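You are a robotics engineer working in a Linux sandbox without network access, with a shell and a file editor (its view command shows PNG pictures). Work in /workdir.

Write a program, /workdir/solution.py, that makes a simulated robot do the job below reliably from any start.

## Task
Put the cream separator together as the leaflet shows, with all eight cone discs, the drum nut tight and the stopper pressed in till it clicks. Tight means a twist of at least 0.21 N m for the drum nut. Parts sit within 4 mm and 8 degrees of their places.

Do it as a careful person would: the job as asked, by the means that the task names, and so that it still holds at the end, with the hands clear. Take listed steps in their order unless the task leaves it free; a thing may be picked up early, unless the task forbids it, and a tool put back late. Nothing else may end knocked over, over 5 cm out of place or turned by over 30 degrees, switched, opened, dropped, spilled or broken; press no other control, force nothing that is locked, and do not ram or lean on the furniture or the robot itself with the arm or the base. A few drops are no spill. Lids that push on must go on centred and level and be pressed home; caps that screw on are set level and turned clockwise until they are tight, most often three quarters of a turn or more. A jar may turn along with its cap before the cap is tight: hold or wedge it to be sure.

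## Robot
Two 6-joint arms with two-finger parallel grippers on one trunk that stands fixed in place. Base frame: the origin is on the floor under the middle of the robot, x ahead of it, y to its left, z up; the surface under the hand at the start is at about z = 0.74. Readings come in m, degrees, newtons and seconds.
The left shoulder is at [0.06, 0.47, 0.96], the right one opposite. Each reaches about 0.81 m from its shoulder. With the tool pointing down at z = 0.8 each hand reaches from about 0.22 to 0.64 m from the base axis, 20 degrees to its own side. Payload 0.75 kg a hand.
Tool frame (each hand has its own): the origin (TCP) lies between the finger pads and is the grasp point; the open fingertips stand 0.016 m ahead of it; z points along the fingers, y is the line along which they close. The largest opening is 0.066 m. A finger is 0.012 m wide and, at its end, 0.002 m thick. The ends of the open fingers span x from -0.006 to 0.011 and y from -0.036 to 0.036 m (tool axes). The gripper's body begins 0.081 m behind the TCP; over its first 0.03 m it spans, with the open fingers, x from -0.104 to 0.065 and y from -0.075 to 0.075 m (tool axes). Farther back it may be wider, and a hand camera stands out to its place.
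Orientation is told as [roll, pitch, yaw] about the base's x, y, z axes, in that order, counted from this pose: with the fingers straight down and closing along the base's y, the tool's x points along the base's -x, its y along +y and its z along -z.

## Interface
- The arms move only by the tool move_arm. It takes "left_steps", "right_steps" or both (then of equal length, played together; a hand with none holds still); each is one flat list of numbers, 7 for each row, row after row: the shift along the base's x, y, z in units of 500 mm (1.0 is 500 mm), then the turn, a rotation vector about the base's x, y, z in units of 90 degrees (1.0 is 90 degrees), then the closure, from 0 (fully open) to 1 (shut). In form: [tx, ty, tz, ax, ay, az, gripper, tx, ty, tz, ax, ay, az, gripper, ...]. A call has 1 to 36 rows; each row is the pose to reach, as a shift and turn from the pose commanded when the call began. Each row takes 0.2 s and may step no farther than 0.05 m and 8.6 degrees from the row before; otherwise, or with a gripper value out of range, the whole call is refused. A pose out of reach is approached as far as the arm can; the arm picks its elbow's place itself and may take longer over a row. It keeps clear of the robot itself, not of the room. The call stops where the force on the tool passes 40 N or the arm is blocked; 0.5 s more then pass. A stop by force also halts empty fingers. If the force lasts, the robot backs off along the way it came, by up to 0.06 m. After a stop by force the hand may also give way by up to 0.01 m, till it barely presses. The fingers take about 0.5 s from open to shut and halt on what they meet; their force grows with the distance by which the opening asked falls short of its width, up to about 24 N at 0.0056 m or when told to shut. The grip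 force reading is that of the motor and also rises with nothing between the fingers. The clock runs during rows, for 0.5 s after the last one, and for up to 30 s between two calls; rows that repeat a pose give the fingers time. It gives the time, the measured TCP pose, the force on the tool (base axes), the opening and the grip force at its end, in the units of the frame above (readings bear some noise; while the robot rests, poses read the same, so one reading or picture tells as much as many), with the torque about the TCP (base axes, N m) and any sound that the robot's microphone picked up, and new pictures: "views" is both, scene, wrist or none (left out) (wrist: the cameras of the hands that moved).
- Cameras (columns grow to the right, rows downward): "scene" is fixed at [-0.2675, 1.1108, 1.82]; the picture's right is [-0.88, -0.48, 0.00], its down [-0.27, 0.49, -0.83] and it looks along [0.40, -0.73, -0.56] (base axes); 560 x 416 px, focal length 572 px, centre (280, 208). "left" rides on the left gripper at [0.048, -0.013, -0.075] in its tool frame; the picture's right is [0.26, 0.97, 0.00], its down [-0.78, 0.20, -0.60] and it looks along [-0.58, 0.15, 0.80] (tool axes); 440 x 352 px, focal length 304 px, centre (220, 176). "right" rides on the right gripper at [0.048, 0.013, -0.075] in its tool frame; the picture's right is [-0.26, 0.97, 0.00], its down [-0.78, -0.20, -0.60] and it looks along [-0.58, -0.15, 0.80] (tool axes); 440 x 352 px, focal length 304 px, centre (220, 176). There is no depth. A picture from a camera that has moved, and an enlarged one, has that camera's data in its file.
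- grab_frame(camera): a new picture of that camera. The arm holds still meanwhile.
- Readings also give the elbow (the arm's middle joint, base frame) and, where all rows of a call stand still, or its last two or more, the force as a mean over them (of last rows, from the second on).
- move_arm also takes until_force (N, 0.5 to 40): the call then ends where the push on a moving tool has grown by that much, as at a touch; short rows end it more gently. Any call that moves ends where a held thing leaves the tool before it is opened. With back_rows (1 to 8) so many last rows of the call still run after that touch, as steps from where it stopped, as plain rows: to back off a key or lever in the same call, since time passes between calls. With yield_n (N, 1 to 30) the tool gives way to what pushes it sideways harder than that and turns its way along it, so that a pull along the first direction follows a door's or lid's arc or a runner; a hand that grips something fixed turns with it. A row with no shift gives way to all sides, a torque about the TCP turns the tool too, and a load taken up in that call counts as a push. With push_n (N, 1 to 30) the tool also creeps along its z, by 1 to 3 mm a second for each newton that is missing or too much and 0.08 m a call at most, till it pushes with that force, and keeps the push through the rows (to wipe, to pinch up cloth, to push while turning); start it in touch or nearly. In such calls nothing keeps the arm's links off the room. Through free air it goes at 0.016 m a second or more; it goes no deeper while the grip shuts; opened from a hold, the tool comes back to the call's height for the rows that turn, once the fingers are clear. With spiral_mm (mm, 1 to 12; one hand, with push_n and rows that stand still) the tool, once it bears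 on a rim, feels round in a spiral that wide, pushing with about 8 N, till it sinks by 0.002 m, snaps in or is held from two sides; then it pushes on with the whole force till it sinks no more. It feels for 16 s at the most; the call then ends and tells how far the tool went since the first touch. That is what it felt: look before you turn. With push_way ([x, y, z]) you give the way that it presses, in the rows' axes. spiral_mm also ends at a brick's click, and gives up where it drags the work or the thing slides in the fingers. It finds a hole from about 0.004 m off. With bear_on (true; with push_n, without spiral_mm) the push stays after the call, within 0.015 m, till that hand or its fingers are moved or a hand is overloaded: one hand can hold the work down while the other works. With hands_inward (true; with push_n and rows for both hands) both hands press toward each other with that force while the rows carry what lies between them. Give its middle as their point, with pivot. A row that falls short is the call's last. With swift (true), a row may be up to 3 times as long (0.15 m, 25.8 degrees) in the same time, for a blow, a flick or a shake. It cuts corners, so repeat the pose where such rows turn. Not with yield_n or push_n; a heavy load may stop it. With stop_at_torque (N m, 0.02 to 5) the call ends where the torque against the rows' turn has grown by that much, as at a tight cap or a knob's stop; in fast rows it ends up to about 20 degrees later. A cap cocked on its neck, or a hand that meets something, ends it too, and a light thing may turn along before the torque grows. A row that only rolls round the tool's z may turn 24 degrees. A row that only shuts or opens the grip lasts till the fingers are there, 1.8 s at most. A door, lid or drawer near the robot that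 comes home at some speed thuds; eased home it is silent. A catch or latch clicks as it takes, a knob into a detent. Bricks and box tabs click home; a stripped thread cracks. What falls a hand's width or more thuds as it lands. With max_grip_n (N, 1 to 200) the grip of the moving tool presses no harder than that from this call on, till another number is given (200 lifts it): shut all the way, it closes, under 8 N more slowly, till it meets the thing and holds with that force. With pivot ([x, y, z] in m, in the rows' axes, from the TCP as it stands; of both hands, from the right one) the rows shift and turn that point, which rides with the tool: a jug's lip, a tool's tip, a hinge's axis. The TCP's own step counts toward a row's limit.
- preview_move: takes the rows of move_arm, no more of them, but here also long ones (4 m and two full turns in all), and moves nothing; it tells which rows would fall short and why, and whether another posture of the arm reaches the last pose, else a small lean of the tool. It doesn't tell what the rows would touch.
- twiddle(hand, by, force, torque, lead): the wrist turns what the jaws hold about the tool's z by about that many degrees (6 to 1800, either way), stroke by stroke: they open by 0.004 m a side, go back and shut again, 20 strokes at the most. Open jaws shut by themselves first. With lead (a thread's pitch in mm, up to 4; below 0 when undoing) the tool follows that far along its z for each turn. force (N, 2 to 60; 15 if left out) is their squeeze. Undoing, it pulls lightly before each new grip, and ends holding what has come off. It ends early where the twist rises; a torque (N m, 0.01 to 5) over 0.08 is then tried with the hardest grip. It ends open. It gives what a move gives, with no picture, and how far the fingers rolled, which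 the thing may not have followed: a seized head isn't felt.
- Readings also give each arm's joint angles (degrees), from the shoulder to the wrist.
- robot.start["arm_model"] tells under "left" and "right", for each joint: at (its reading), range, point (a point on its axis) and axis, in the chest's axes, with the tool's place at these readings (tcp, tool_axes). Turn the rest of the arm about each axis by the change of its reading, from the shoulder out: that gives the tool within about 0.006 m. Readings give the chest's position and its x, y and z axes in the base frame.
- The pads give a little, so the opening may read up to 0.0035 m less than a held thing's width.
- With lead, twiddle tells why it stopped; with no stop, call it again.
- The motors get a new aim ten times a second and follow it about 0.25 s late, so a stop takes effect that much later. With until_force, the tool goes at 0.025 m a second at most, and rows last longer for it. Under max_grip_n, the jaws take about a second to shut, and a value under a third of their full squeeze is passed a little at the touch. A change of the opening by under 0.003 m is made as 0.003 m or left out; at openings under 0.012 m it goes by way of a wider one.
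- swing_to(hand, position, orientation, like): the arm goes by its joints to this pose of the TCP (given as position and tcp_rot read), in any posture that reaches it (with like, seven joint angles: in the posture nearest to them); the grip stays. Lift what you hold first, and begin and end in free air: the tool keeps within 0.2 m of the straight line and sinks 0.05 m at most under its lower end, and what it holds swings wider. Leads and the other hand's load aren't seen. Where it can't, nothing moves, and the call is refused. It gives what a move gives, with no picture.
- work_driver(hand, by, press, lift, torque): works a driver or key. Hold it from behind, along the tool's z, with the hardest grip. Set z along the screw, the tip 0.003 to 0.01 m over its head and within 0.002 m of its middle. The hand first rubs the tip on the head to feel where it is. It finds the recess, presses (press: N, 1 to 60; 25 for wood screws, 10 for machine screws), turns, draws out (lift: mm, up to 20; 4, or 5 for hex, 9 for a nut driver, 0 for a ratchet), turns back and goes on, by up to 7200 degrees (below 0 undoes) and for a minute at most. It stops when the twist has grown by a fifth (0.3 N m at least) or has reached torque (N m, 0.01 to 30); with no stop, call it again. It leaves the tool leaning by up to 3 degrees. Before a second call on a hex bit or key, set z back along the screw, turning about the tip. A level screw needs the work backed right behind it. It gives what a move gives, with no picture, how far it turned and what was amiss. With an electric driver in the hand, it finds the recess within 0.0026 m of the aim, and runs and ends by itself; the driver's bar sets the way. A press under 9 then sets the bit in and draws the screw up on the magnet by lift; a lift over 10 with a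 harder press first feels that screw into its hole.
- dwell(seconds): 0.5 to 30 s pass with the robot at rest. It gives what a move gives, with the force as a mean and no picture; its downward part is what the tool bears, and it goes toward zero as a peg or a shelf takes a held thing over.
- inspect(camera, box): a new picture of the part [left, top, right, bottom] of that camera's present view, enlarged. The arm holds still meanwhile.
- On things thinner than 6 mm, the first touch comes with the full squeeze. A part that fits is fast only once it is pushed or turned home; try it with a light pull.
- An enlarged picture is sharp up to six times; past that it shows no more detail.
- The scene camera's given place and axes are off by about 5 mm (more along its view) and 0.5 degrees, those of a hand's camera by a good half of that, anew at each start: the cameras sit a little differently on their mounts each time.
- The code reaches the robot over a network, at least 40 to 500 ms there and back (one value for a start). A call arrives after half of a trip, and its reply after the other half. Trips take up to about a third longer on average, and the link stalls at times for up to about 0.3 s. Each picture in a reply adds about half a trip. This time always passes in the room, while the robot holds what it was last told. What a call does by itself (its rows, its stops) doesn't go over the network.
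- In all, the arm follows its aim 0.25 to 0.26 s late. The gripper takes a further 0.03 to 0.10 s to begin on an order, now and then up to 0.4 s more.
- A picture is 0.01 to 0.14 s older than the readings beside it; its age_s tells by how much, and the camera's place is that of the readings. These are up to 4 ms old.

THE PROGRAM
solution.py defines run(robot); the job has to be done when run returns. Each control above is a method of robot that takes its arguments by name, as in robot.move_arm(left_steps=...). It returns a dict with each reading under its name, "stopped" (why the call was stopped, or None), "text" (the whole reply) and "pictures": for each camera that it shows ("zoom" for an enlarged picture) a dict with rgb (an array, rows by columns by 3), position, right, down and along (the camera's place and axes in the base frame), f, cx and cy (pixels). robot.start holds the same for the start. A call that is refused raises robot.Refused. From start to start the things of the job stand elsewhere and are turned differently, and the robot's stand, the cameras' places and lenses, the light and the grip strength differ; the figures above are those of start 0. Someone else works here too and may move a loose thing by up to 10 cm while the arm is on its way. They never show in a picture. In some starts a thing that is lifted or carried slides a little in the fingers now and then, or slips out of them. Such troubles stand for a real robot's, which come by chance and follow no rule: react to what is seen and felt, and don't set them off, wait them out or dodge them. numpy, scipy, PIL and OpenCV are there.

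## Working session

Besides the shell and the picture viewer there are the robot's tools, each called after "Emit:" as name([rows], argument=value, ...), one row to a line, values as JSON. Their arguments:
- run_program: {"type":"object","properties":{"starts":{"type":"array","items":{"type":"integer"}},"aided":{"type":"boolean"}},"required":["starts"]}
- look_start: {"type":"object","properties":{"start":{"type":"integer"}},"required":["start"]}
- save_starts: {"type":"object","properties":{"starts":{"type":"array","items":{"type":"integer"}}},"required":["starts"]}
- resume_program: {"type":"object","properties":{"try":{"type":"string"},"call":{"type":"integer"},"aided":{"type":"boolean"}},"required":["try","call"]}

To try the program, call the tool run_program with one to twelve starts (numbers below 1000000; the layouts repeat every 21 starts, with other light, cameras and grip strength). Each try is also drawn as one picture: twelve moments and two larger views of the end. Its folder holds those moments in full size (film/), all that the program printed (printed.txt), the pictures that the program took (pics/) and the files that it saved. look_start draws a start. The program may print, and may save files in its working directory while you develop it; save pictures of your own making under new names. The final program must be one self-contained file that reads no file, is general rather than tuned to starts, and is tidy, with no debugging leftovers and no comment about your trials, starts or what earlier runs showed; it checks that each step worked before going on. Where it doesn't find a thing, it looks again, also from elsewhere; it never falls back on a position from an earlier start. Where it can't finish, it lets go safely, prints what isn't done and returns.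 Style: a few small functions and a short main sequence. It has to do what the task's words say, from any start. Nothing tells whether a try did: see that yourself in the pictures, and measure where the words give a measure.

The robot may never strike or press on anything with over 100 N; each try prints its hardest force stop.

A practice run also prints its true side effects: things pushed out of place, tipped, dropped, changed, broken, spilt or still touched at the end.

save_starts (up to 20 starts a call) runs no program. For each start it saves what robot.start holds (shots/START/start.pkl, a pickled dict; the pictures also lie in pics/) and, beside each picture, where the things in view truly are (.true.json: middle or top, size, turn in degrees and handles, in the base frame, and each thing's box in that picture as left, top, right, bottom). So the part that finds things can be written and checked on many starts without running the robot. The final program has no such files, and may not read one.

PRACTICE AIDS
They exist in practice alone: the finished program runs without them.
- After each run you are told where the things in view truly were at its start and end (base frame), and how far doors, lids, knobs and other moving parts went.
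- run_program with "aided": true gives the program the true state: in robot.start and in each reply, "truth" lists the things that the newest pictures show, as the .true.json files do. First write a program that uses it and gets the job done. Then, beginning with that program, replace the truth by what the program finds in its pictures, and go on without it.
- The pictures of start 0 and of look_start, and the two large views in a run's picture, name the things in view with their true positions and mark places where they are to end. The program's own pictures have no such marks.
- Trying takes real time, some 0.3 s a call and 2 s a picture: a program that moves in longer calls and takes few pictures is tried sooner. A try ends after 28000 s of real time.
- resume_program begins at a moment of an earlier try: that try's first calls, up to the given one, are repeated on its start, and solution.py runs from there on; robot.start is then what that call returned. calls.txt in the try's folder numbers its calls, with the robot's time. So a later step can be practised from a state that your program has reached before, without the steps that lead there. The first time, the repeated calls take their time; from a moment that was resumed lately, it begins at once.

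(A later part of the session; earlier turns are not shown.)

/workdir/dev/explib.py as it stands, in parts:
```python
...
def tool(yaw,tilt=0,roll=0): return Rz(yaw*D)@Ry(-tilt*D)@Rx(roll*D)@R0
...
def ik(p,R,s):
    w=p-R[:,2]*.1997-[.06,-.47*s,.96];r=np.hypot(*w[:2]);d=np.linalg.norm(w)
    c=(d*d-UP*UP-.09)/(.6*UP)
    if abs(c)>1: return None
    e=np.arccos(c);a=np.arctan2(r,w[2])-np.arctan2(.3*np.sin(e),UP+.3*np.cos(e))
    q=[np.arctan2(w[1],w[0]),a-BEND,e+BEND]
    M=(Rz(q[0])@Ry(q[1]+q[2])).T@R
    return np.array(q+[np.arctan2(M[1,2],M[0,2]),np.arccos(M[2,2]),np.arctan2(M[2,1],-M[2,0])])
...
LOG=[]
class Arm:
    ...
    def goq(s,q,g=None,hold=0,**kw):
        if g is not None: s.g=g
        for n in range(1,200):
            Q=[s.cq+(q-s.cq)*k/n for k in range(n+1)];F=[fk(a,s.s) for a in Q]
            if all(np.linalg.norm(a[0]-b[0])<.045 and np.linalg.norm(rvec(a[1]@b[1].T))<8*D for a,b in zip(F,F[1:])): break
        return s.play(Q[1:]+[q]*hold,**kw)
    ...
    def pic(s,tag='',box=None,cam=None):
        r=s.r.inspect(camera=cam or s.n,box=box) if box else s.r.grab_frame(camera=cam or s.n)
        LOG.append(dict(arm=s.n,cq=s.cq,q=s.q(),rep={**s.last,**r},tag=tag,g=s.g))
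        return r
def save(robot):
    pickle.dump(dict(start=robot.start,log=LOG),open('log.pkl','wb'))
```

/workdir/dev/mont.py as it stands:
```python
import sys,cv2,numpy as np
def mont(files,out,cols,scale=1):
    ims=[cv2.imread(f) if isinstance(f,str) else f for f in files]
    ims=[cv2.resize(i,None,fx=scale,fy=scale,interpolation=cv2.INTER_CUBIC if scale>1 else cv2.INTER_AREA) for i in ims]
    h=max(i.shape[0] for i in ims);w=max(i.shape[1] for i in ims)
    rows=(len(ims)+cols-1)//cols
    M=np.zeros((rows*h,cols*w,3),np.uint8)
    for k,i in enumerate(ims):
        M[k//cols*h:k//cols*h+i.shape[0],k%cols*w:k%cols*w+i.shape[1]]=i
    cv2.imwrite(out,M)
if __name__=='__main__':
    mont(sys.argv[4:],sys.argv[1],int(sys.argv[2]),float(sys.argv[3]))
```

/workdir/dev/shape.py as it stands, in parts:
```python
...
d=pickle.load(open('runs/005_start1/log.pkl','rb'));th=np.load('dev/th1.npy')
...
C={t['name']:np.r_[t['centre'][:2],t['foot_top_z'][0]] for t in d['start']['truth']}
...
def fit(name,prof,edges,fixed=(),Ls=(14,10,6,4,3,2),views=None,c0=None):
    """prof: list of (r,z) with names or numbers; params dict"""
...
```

View /workdir/dev/m2.png

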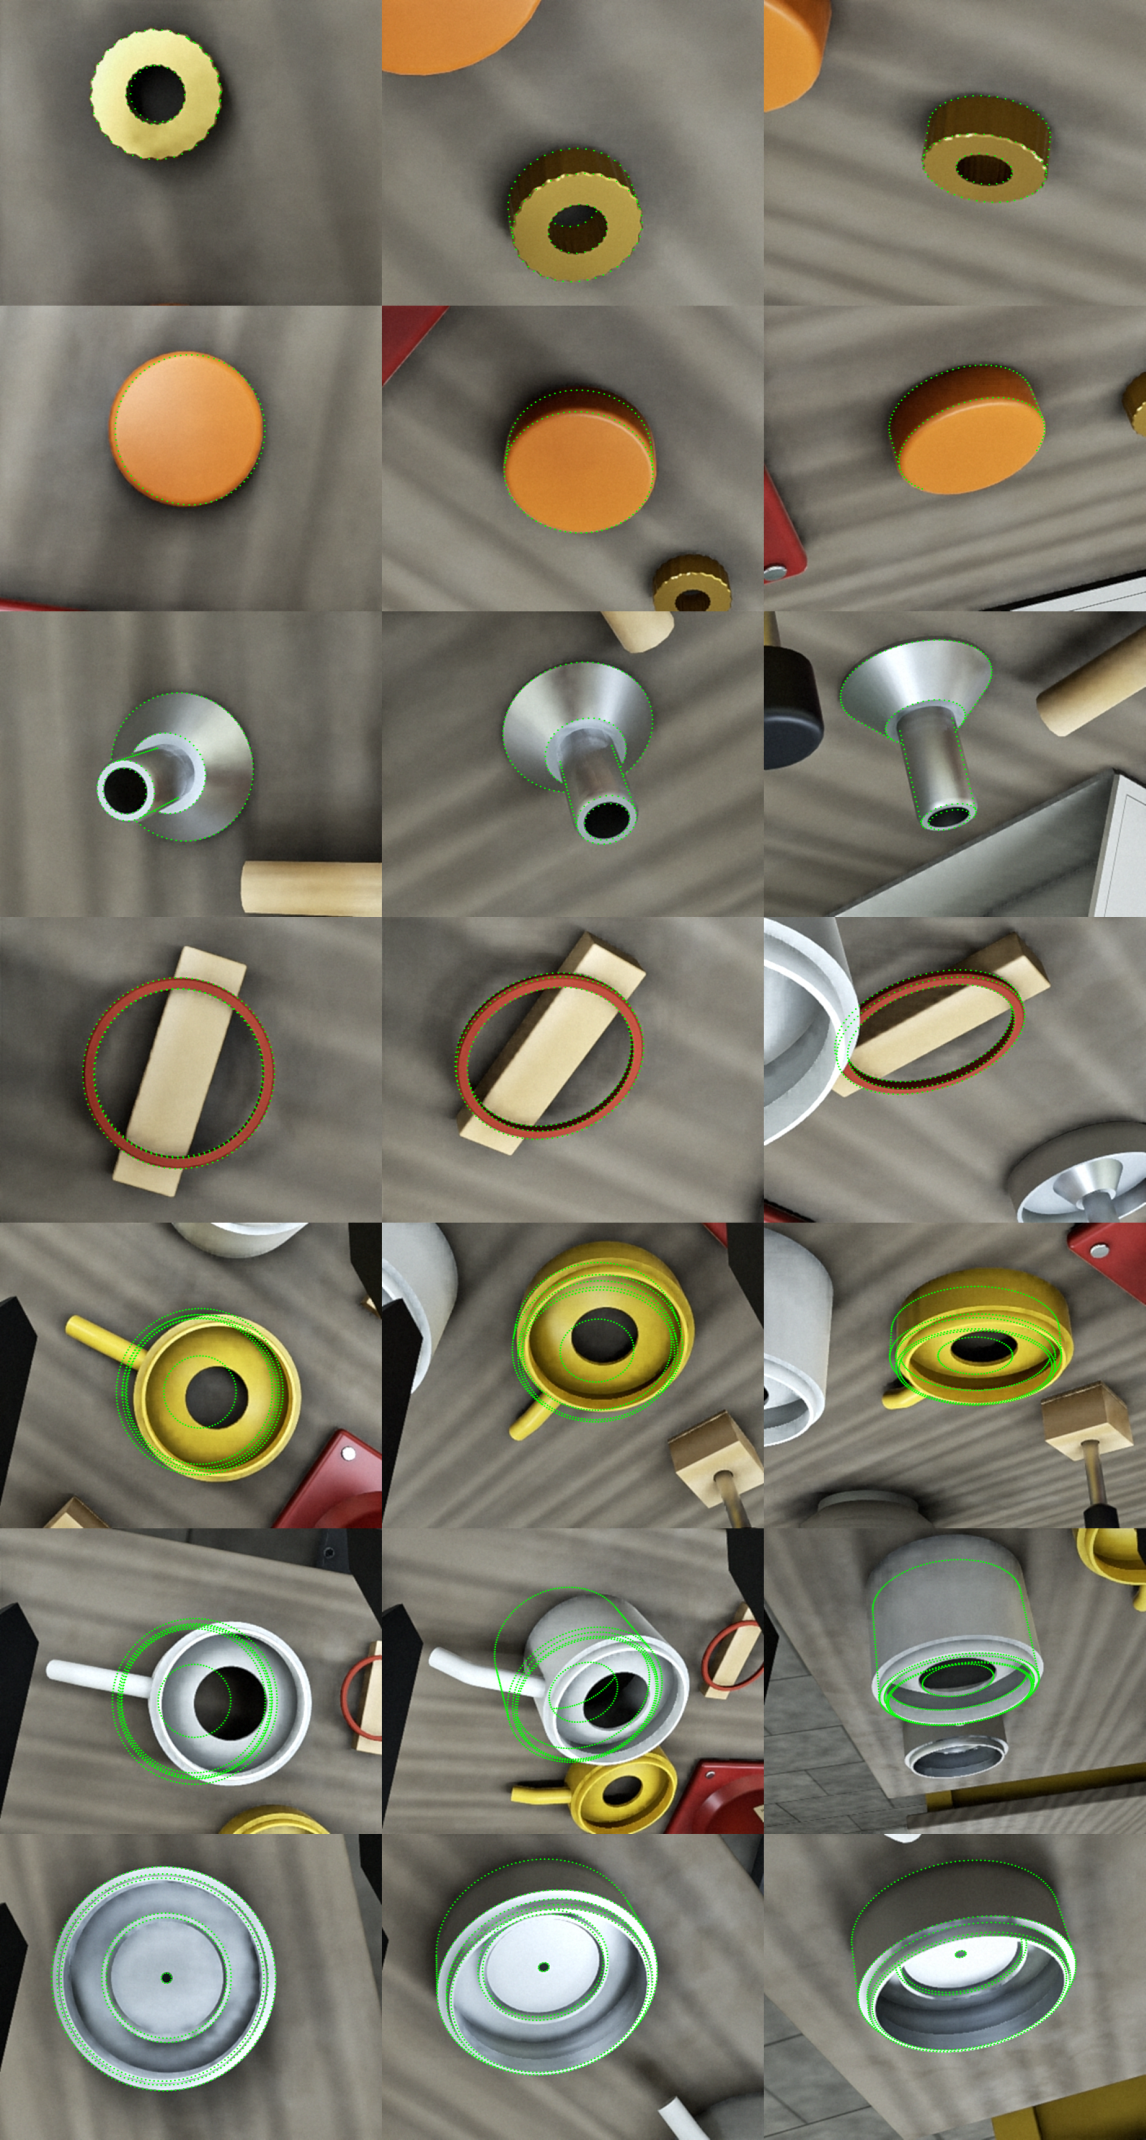

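View /workdir/dev/m.png

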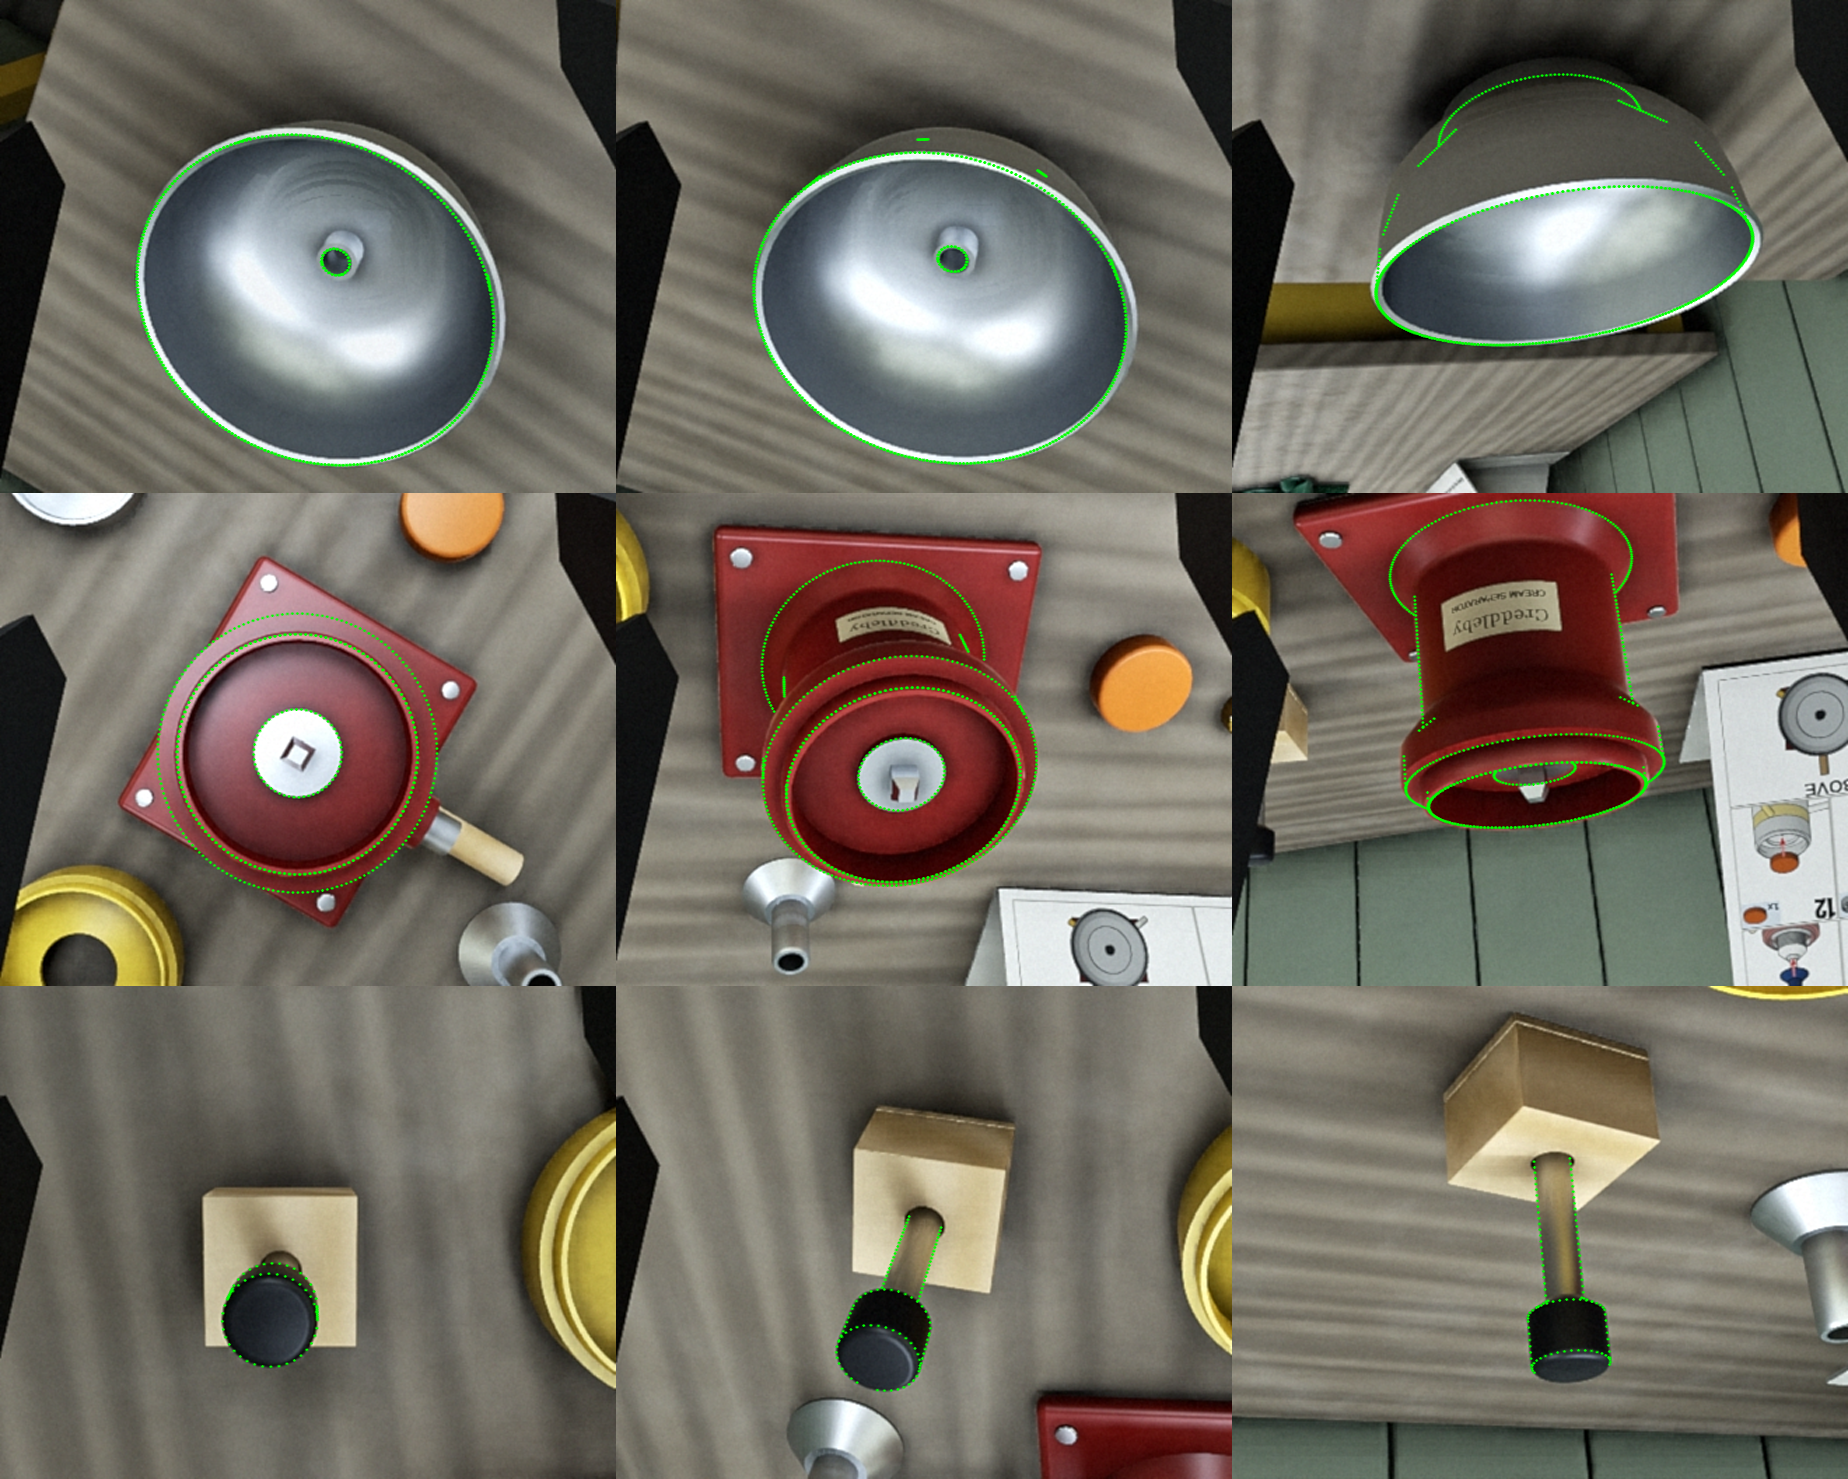

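```bash
cd /workdir; cat > dev/shape2.py <<'E'
from shape import *
for t in d['start']['truth']:
    if 'spout' in t['name']:
        a=np.radians(t['yaw']);C[t['name']][:2]-=(t['size'][0]-.108)/2*np.array([np.cos(a),np.sin(a)]);print(C[t['name']]*1e3)
C['bowl']=[.6506,-.7935,.74];C['housing']=C['spindle']=[.5225,-.3006,.74];C['nut']=[.5497,-.0713,.74]
Ls=(4,3,3,2,2,2)
ims=[]
ims+=fit('cream spout',([('a',0),('a','h'),('b2','h'),('b','H'),('c','H'),('c','f'),('i','f'),('i','f-2')],dict(a=54,h=25,b=49,b2=49.5,H=33,c=46,f=16,i=22)),[0,1,2,3,4,5,6],('a',),Ls)[1:]
ims+=fit('skim milk spout',([('a',0),('a','h'),('b2','h'),('b','H'),('c','H'),('c','f'),('i','f'),('i','f-2')],dict(a=54,h=71,b=49,b2=49.5,H=79,c=46,f=60,i=26)),[0,1,2,3,4,5,6],('a',),Ls)[1:]
ims+=fit('float chamber',([('a',0),('a','h'),('b2','h'),('b','H'),('c','H'),('c','f'),('d','f'),('d','g'),('e','g'),('e','f'),('i','f')],dict(a=54,h=33,b=49,b2=49.5,H=41,c=46,f=11,d=33.5,e=31,g=15,i=3)),[0,1,2,3,4,7,8,10],('a',),Ls)[1:]
ims+=fit('bowl',([('f',0),('f','g'),('a2','H-60'),('a3','H-45'),('a4','H-30'),('a5','H-15'),('a','H'),('b','H'),(70,30),(10,10),('s','k'),('i','k')],dict(f=54,g=10,a=92,b=88.5,H=84,s=9.5,i=6.5,k=22,a2=68,a3=79,a4=86,a5=90)),[0,6,7,10,11],('f',),(5,4,3,2,2))[1:]
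ims+=fit('housing',([('k',10),('w',20),('w',92),('a','h0'),('a','h'),('b','h'),('b','H'),('c','H'),('c','f'),('d','f+2'),(0,'f+2')],dict(k=59,w=47,a=56.3,h0=100,h=116,b=48.5,H=124,c=45.5,f=108,d=18)),[0,4,6,7,9],(),Ls)[1:]
ims+=fit('cone disc',([('a',0),('a','t'),('b','H'),('c','H'),('c',16),('p',16),('p','Z'),(0,'Z')],dict(a=29,t=1.6,b=15,H=17.8,c=11.4,p=9.4,Z=20.5)),[0,1,2,3,6],('a','t'),(3,2,2,2))[1:]
mont(ims,'dev/m.png',4,.75)
E
cd dev; cd ..; PYTHONPATH=dev python3 dev/shape2.py
```

```text
Traceback (most recent call last):
  File "/workdir/dev/shape2.py", line 1, in <module>
    from shape import *
  File "/workdir/dev/shape.py", line 3, in <module>
    from geo import *
  File "/workdir/dev/geo.py", line 1, in <module>
    import numpy as np, cv2
ModuleNotFoundError: No module named 'cv2'
```

View /workdir/dev/m.png

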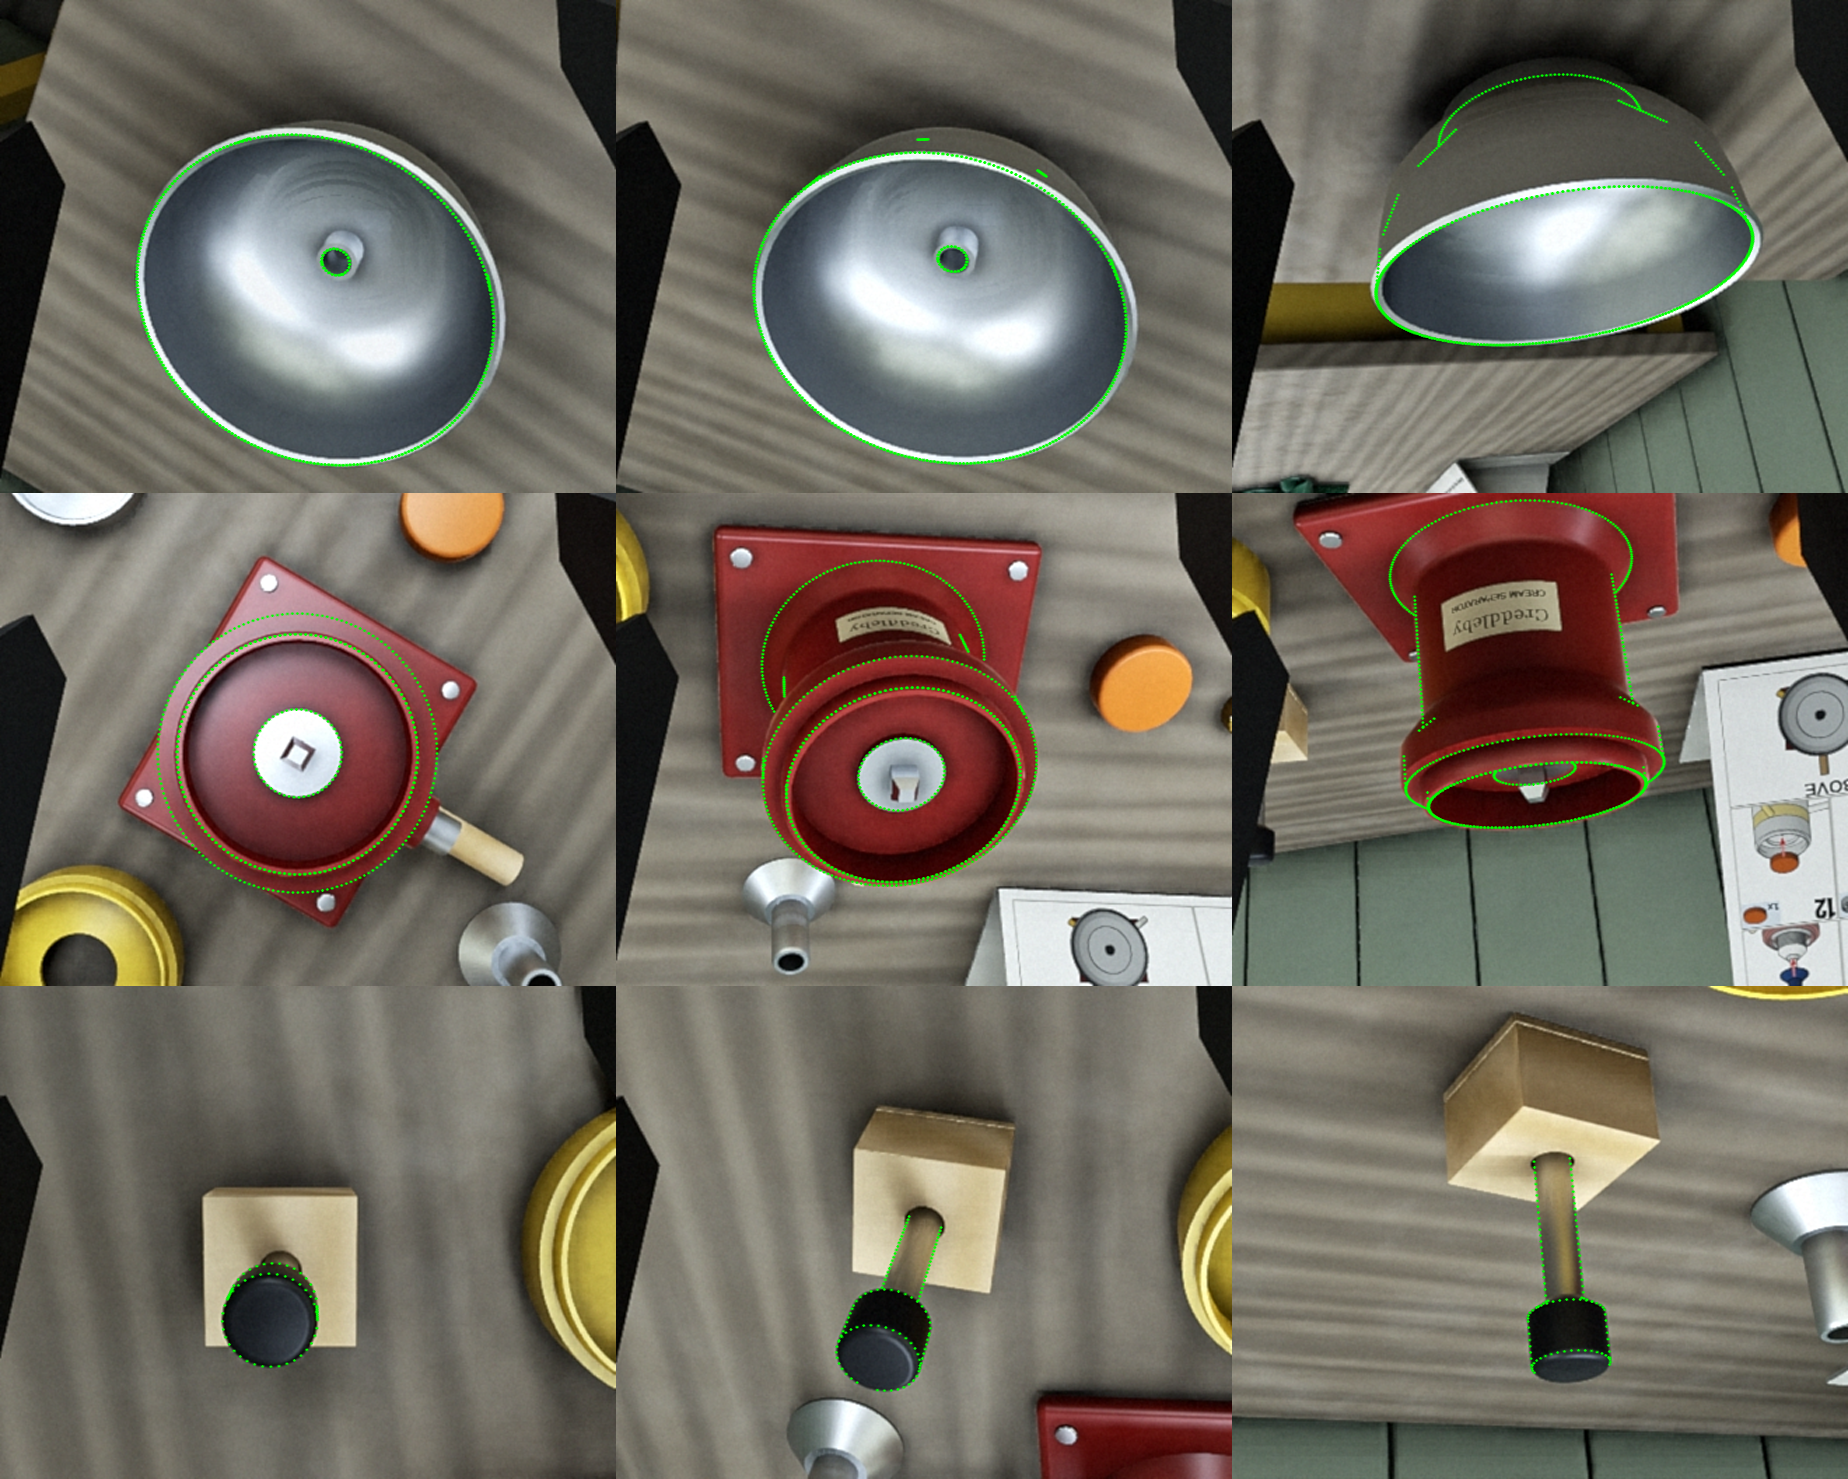

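```bash
cd /workdir; python3 dev/shape2.py
```

```text
[ 352.6 -533.   740. ]
[ 482.8 -464.7  740. ]
cream spout h=25.5 b=48.6 b2=49.5 H=32.7 c=46.6 f=16.5 i=20.4 c [ 483.5 -465.3] med 0.26 shift 2.8
skim milk spout h=72.0 b=47.7 b2=49.6 H=80.2 c=47.4 f=62.1 i=24.6 c [ 352.7 -534.2] med 0.36 shift 2.9
float chamber h=33.8 b=49.1 b2=49.7 H=41.1 c=46.5 f=12.6 d=33.6 e=31.3 g=14.3 i=2.7 c [ 341.6 -769.9] med 0.24 shift 2.5
bowl g=10.0 a=91.8 b=87.5 H=84.5 s=8.0 i=8.0 k=25.6 a2=72.3 a3=83.7 a4=86.5 a5=88.7 c [ 648.9 -791.3] med 0.37 shift 0.4
housing k=58.2 w=46.4 a=57.0 h0=99.2 h=112.0 b=48.0 H=122.2 c=45.7 f=106.4 d=18.3 c [ 522.9 -300.7] med 0.16 shift 0.8
cone disc b=15.0 H=17.3 c=11.5 p=9.4 Z=20.4 c [378.1 -88.9] med 0.29 shift 1.5
```

```bash
cd /workdir; cat > dev/a7.py <<'E'
import pickle,sys
sys.path.insert(0,'dev')
from geo import *
from mont import mont
ims=[]
ref=pickle.load(open('runs/004_start1/log.pkl','rb'))
# rectify the leaflet through SIFT against one zoomed scene picture
Z=cv2.imread('runs/003_start1/pics/001_zoom.png');
sift=cv2.SIFT_create(contrastThreshold=.02)
src=np.float32([[485.3+(0-280)*733.6/423.3,0]])
cv2.imwrite('dev/m2.png',cv2.resize(Z,None,fx=2,fy=2))
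for s in range(20):
    d=pickle.load(open(f'shots/{s}/start.pkl','rb'))
    ims.append(d['pictures']['right']['rgb'][...,::-1].copy())
mont(ims,'dev/m.png',5,.9)
E
python3 dev/a7.py
```

```text
(no output)
```

View /workdir/dev/m.png

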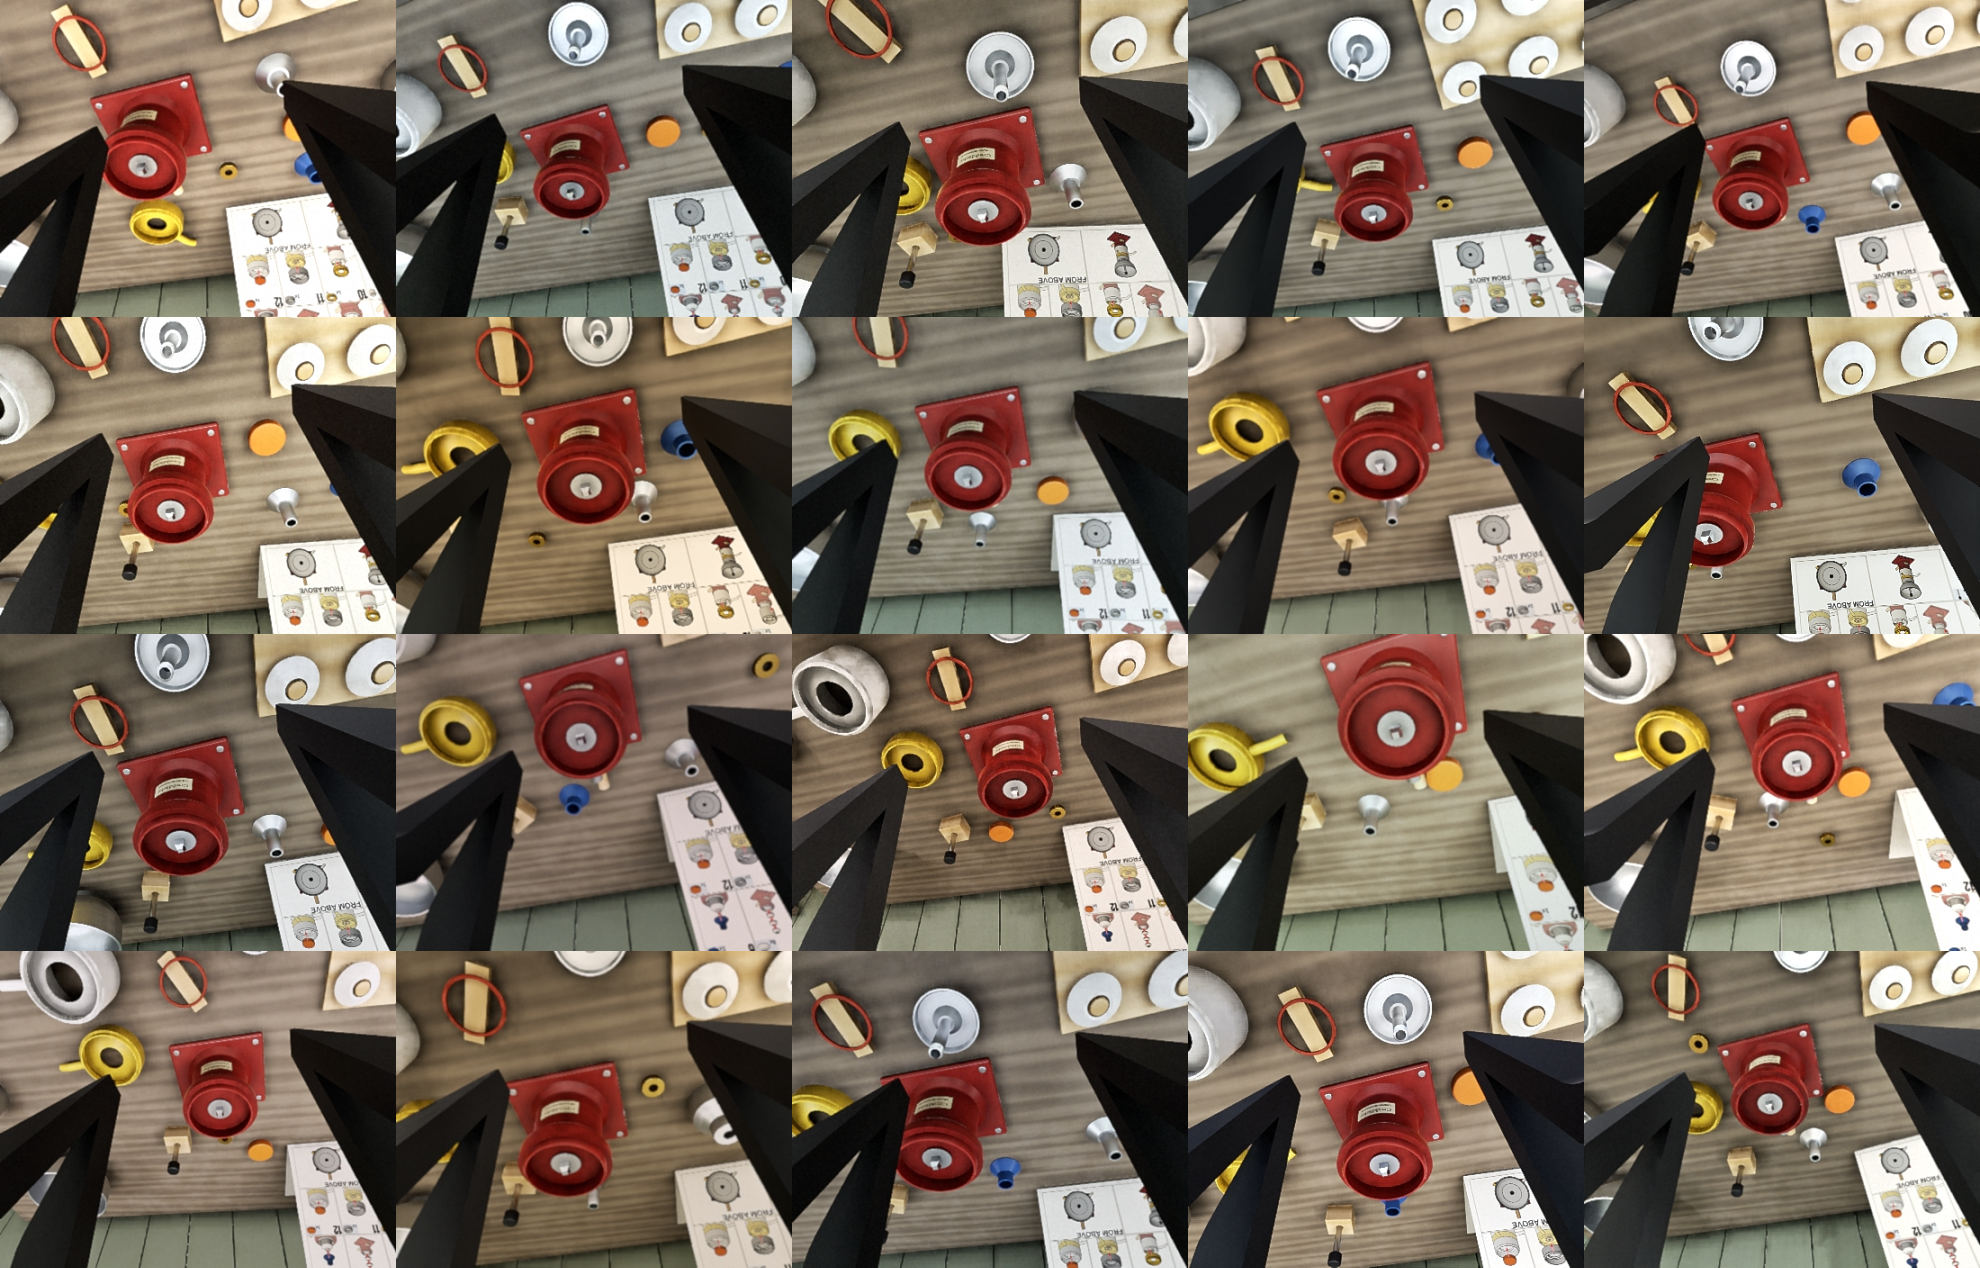

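```bash
cd /workdir; cat > dev/e3.py <<'E'
def run(robot):
    L=Arm(robot,'left');R=Arm(robot,'right');R.off=np.array([.44,.13,.53,-1.66,-.68,5.66])*D
    rng=np.random.default_rng(0)
    try:
        L.goq(ik(np.array([.3,.5,1.05]),tool(0),-1))
        R.goq(ik(np.array([.55,-.14,1.0]),tool(10,20),1),hold=2,views='wrist',tag='leaf')
        R.pic('leaf',[130,100,330,260])
        R.goq(ik(np.array([.36,-.02,.95]),tool(90,0),1),hold=2)
        for g in (0,.15,.3,.5,.7,.85,1,.7,.3,0):
            R.goq(R.cq,g=g,hold=4,views='wrist',tag='gap')
            print(g,R.last['right_finger_gap'],R.last['right_finger_force'])
        R.goq(ik(np.array([.36,-.12,1.0]),tool(0,0),1),hold=2)
        L.goq(ik(np.array([.36,.25,1.10]),tool(-90,48),-1),hold=2)
        for yaw,g in((0,0),(90,0),(90,1),(135,1),(-45,0),(-90,0)):
            R.goq(ik(np.array([.36,-.12,1.0]),tool(yaw,0),1)-R.off,g=g,hold=3)
            R.pic('hand',[110,70,330,246],'left')
        L.goq(ik(np.array([.3,.5,1.05]),tool(0),-1))
        for p,T in (([.45,-.25,1.0],tool(25,0)),([.6,-.1,.98],tool(35,25)),([.3,-.45,1.0],tool(0,0))):
            q=ik(np.array(p),T,1);R.goq(q,hold=3)
            for k in range(24):
                R.goq(q+rng.choice([-1,1],6)*rng.uniform(.5,2,6)*D*[1,1,1,1,1,2],hold=int(rng.choice([0,0,2,6])),tag='id')
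                if k%6==0:
                    r=robot.dwell(seconds=3);R.last=r;LOG.append(dict(arm='right',cq=R.cq,q=R.q(),rep=r,tag='dwell'))
    finally:
        save(robot)
E
cat dev/explib.py dev/e3.py > solution.py
```

```text
(no output)
```

Emit:
run_program(starts=[1])

```text
start 1: the program ran to its end; ended at 211 s after 116 calls; force stops 0; side effects: none; picture: runs/006_start1/film.png
truly, at the start (base frame, m): drum base middle [0.342, -0.226, 0.787], turned 59.0 degrees; sealing ring middle [0.33, -0.401, 0.754], turned -92.0 degrees; disc carrier middle [0.686, -0.342, 0.769], turned -62.0 degrees; cone disc middle [0.323, 0.176, 0.771], turned -97.0 degrees; cone disc middle [0.313, 0.091, 0.771], turned -97.0 degrees; cone disc middle [0.302, 0.006, 0.771], turned -97.0 degrees; cone disc middle [0.292, -0.08, 0.771], turned -97.0 degrees; cone disc middle [0.408, 0.166, 0.771], turned -97.0 degrees; cone disc middle [0.398, 0.081, 0.771], turned -97.0 degrees; cone disc middle [0.388, -0.004, 0.771], turned -97.0 degrees; cone disc middle [0.378, -0.09, 0.771], turned -97.0 degrees; necked top disc middle [0.504, 0.044, 0.759], turned 164.0 degrees; drum hood middle [0.52, 0.186, 0.777], turned -91.0 degrees; skim milk spout middle [0.352, -0.569, 0.779], turned -91.0 degrees; cream spout middle [0.486, -0.491, 0.756], turned -83.0 degrees; float chamber middle [0.342, -0.769, 0.76], turned -100.0 degrees
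truly, at the end (base frame, m): drum base middle [0.342, -0.226, 0.787], turned 59.0 degrees; sealing ring middle [0.33, -0.401, 0.754], turned -92.0 degrees; disc carrier middle [0.686, -0.342, 0.769], turned -62.0 degrees; cone disc middle [0.323, 0.176, 0.771], turned -97.0 degrees; cone disc middle [0.313, 0.091, 0.771], turned -97.0 degrees; cone disc middle [0.302, 0.006, 0.771], turned -97.0 degrees; cone disc middle [0.292, -0.08, 0.771], turned -97.0 degrees; cone disc middle [0.408, 0.166, 0.771], turned -97.0 degrees; cone disc middle [0.398, 0.081, 0.771], turned -97.0 degrees; cone disc middle [0.388, -0.004, 0.771], turned -97.0 degrees; cone disc middle [0.378, -0.09, 0.771], turned -97.0 degrees; necked top disc middle [0.504, 0.044, 0.759], turned 164.0 degrees; drum hood middle [0.52, 0.186, 0.777], turned -91.0 degrees; skim milk spout middle [0.352, -0.569, 0.779], turned -91.0 degrees; cream spout middle [0.486, -0.491, 0.756], turned -83.0 degrees; float chamber middle [0.342, -0.769, 0.76], turned -100.0 degrees
0 0.066 0.0
0.15 0.056 0.1
0.3 0.046 0.0
0.5 0.033 0.1
0.7 0.02 0.2
0.85 0.01 0.1
1 0.0 25.7
0.7 0.02 0.1
0.3 0.046 0.0
0 0.066 0.0
```

```bash
cd /workdir; d=$(ls -d runs/* | tail -1); python3 dev/mont.py dev/m.png 3 1.4 $(ls $d/pics/*zoom.png) $(ls $d/pics/*right.png | sed -n '6p;9p')
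```

```text
(no output)
```

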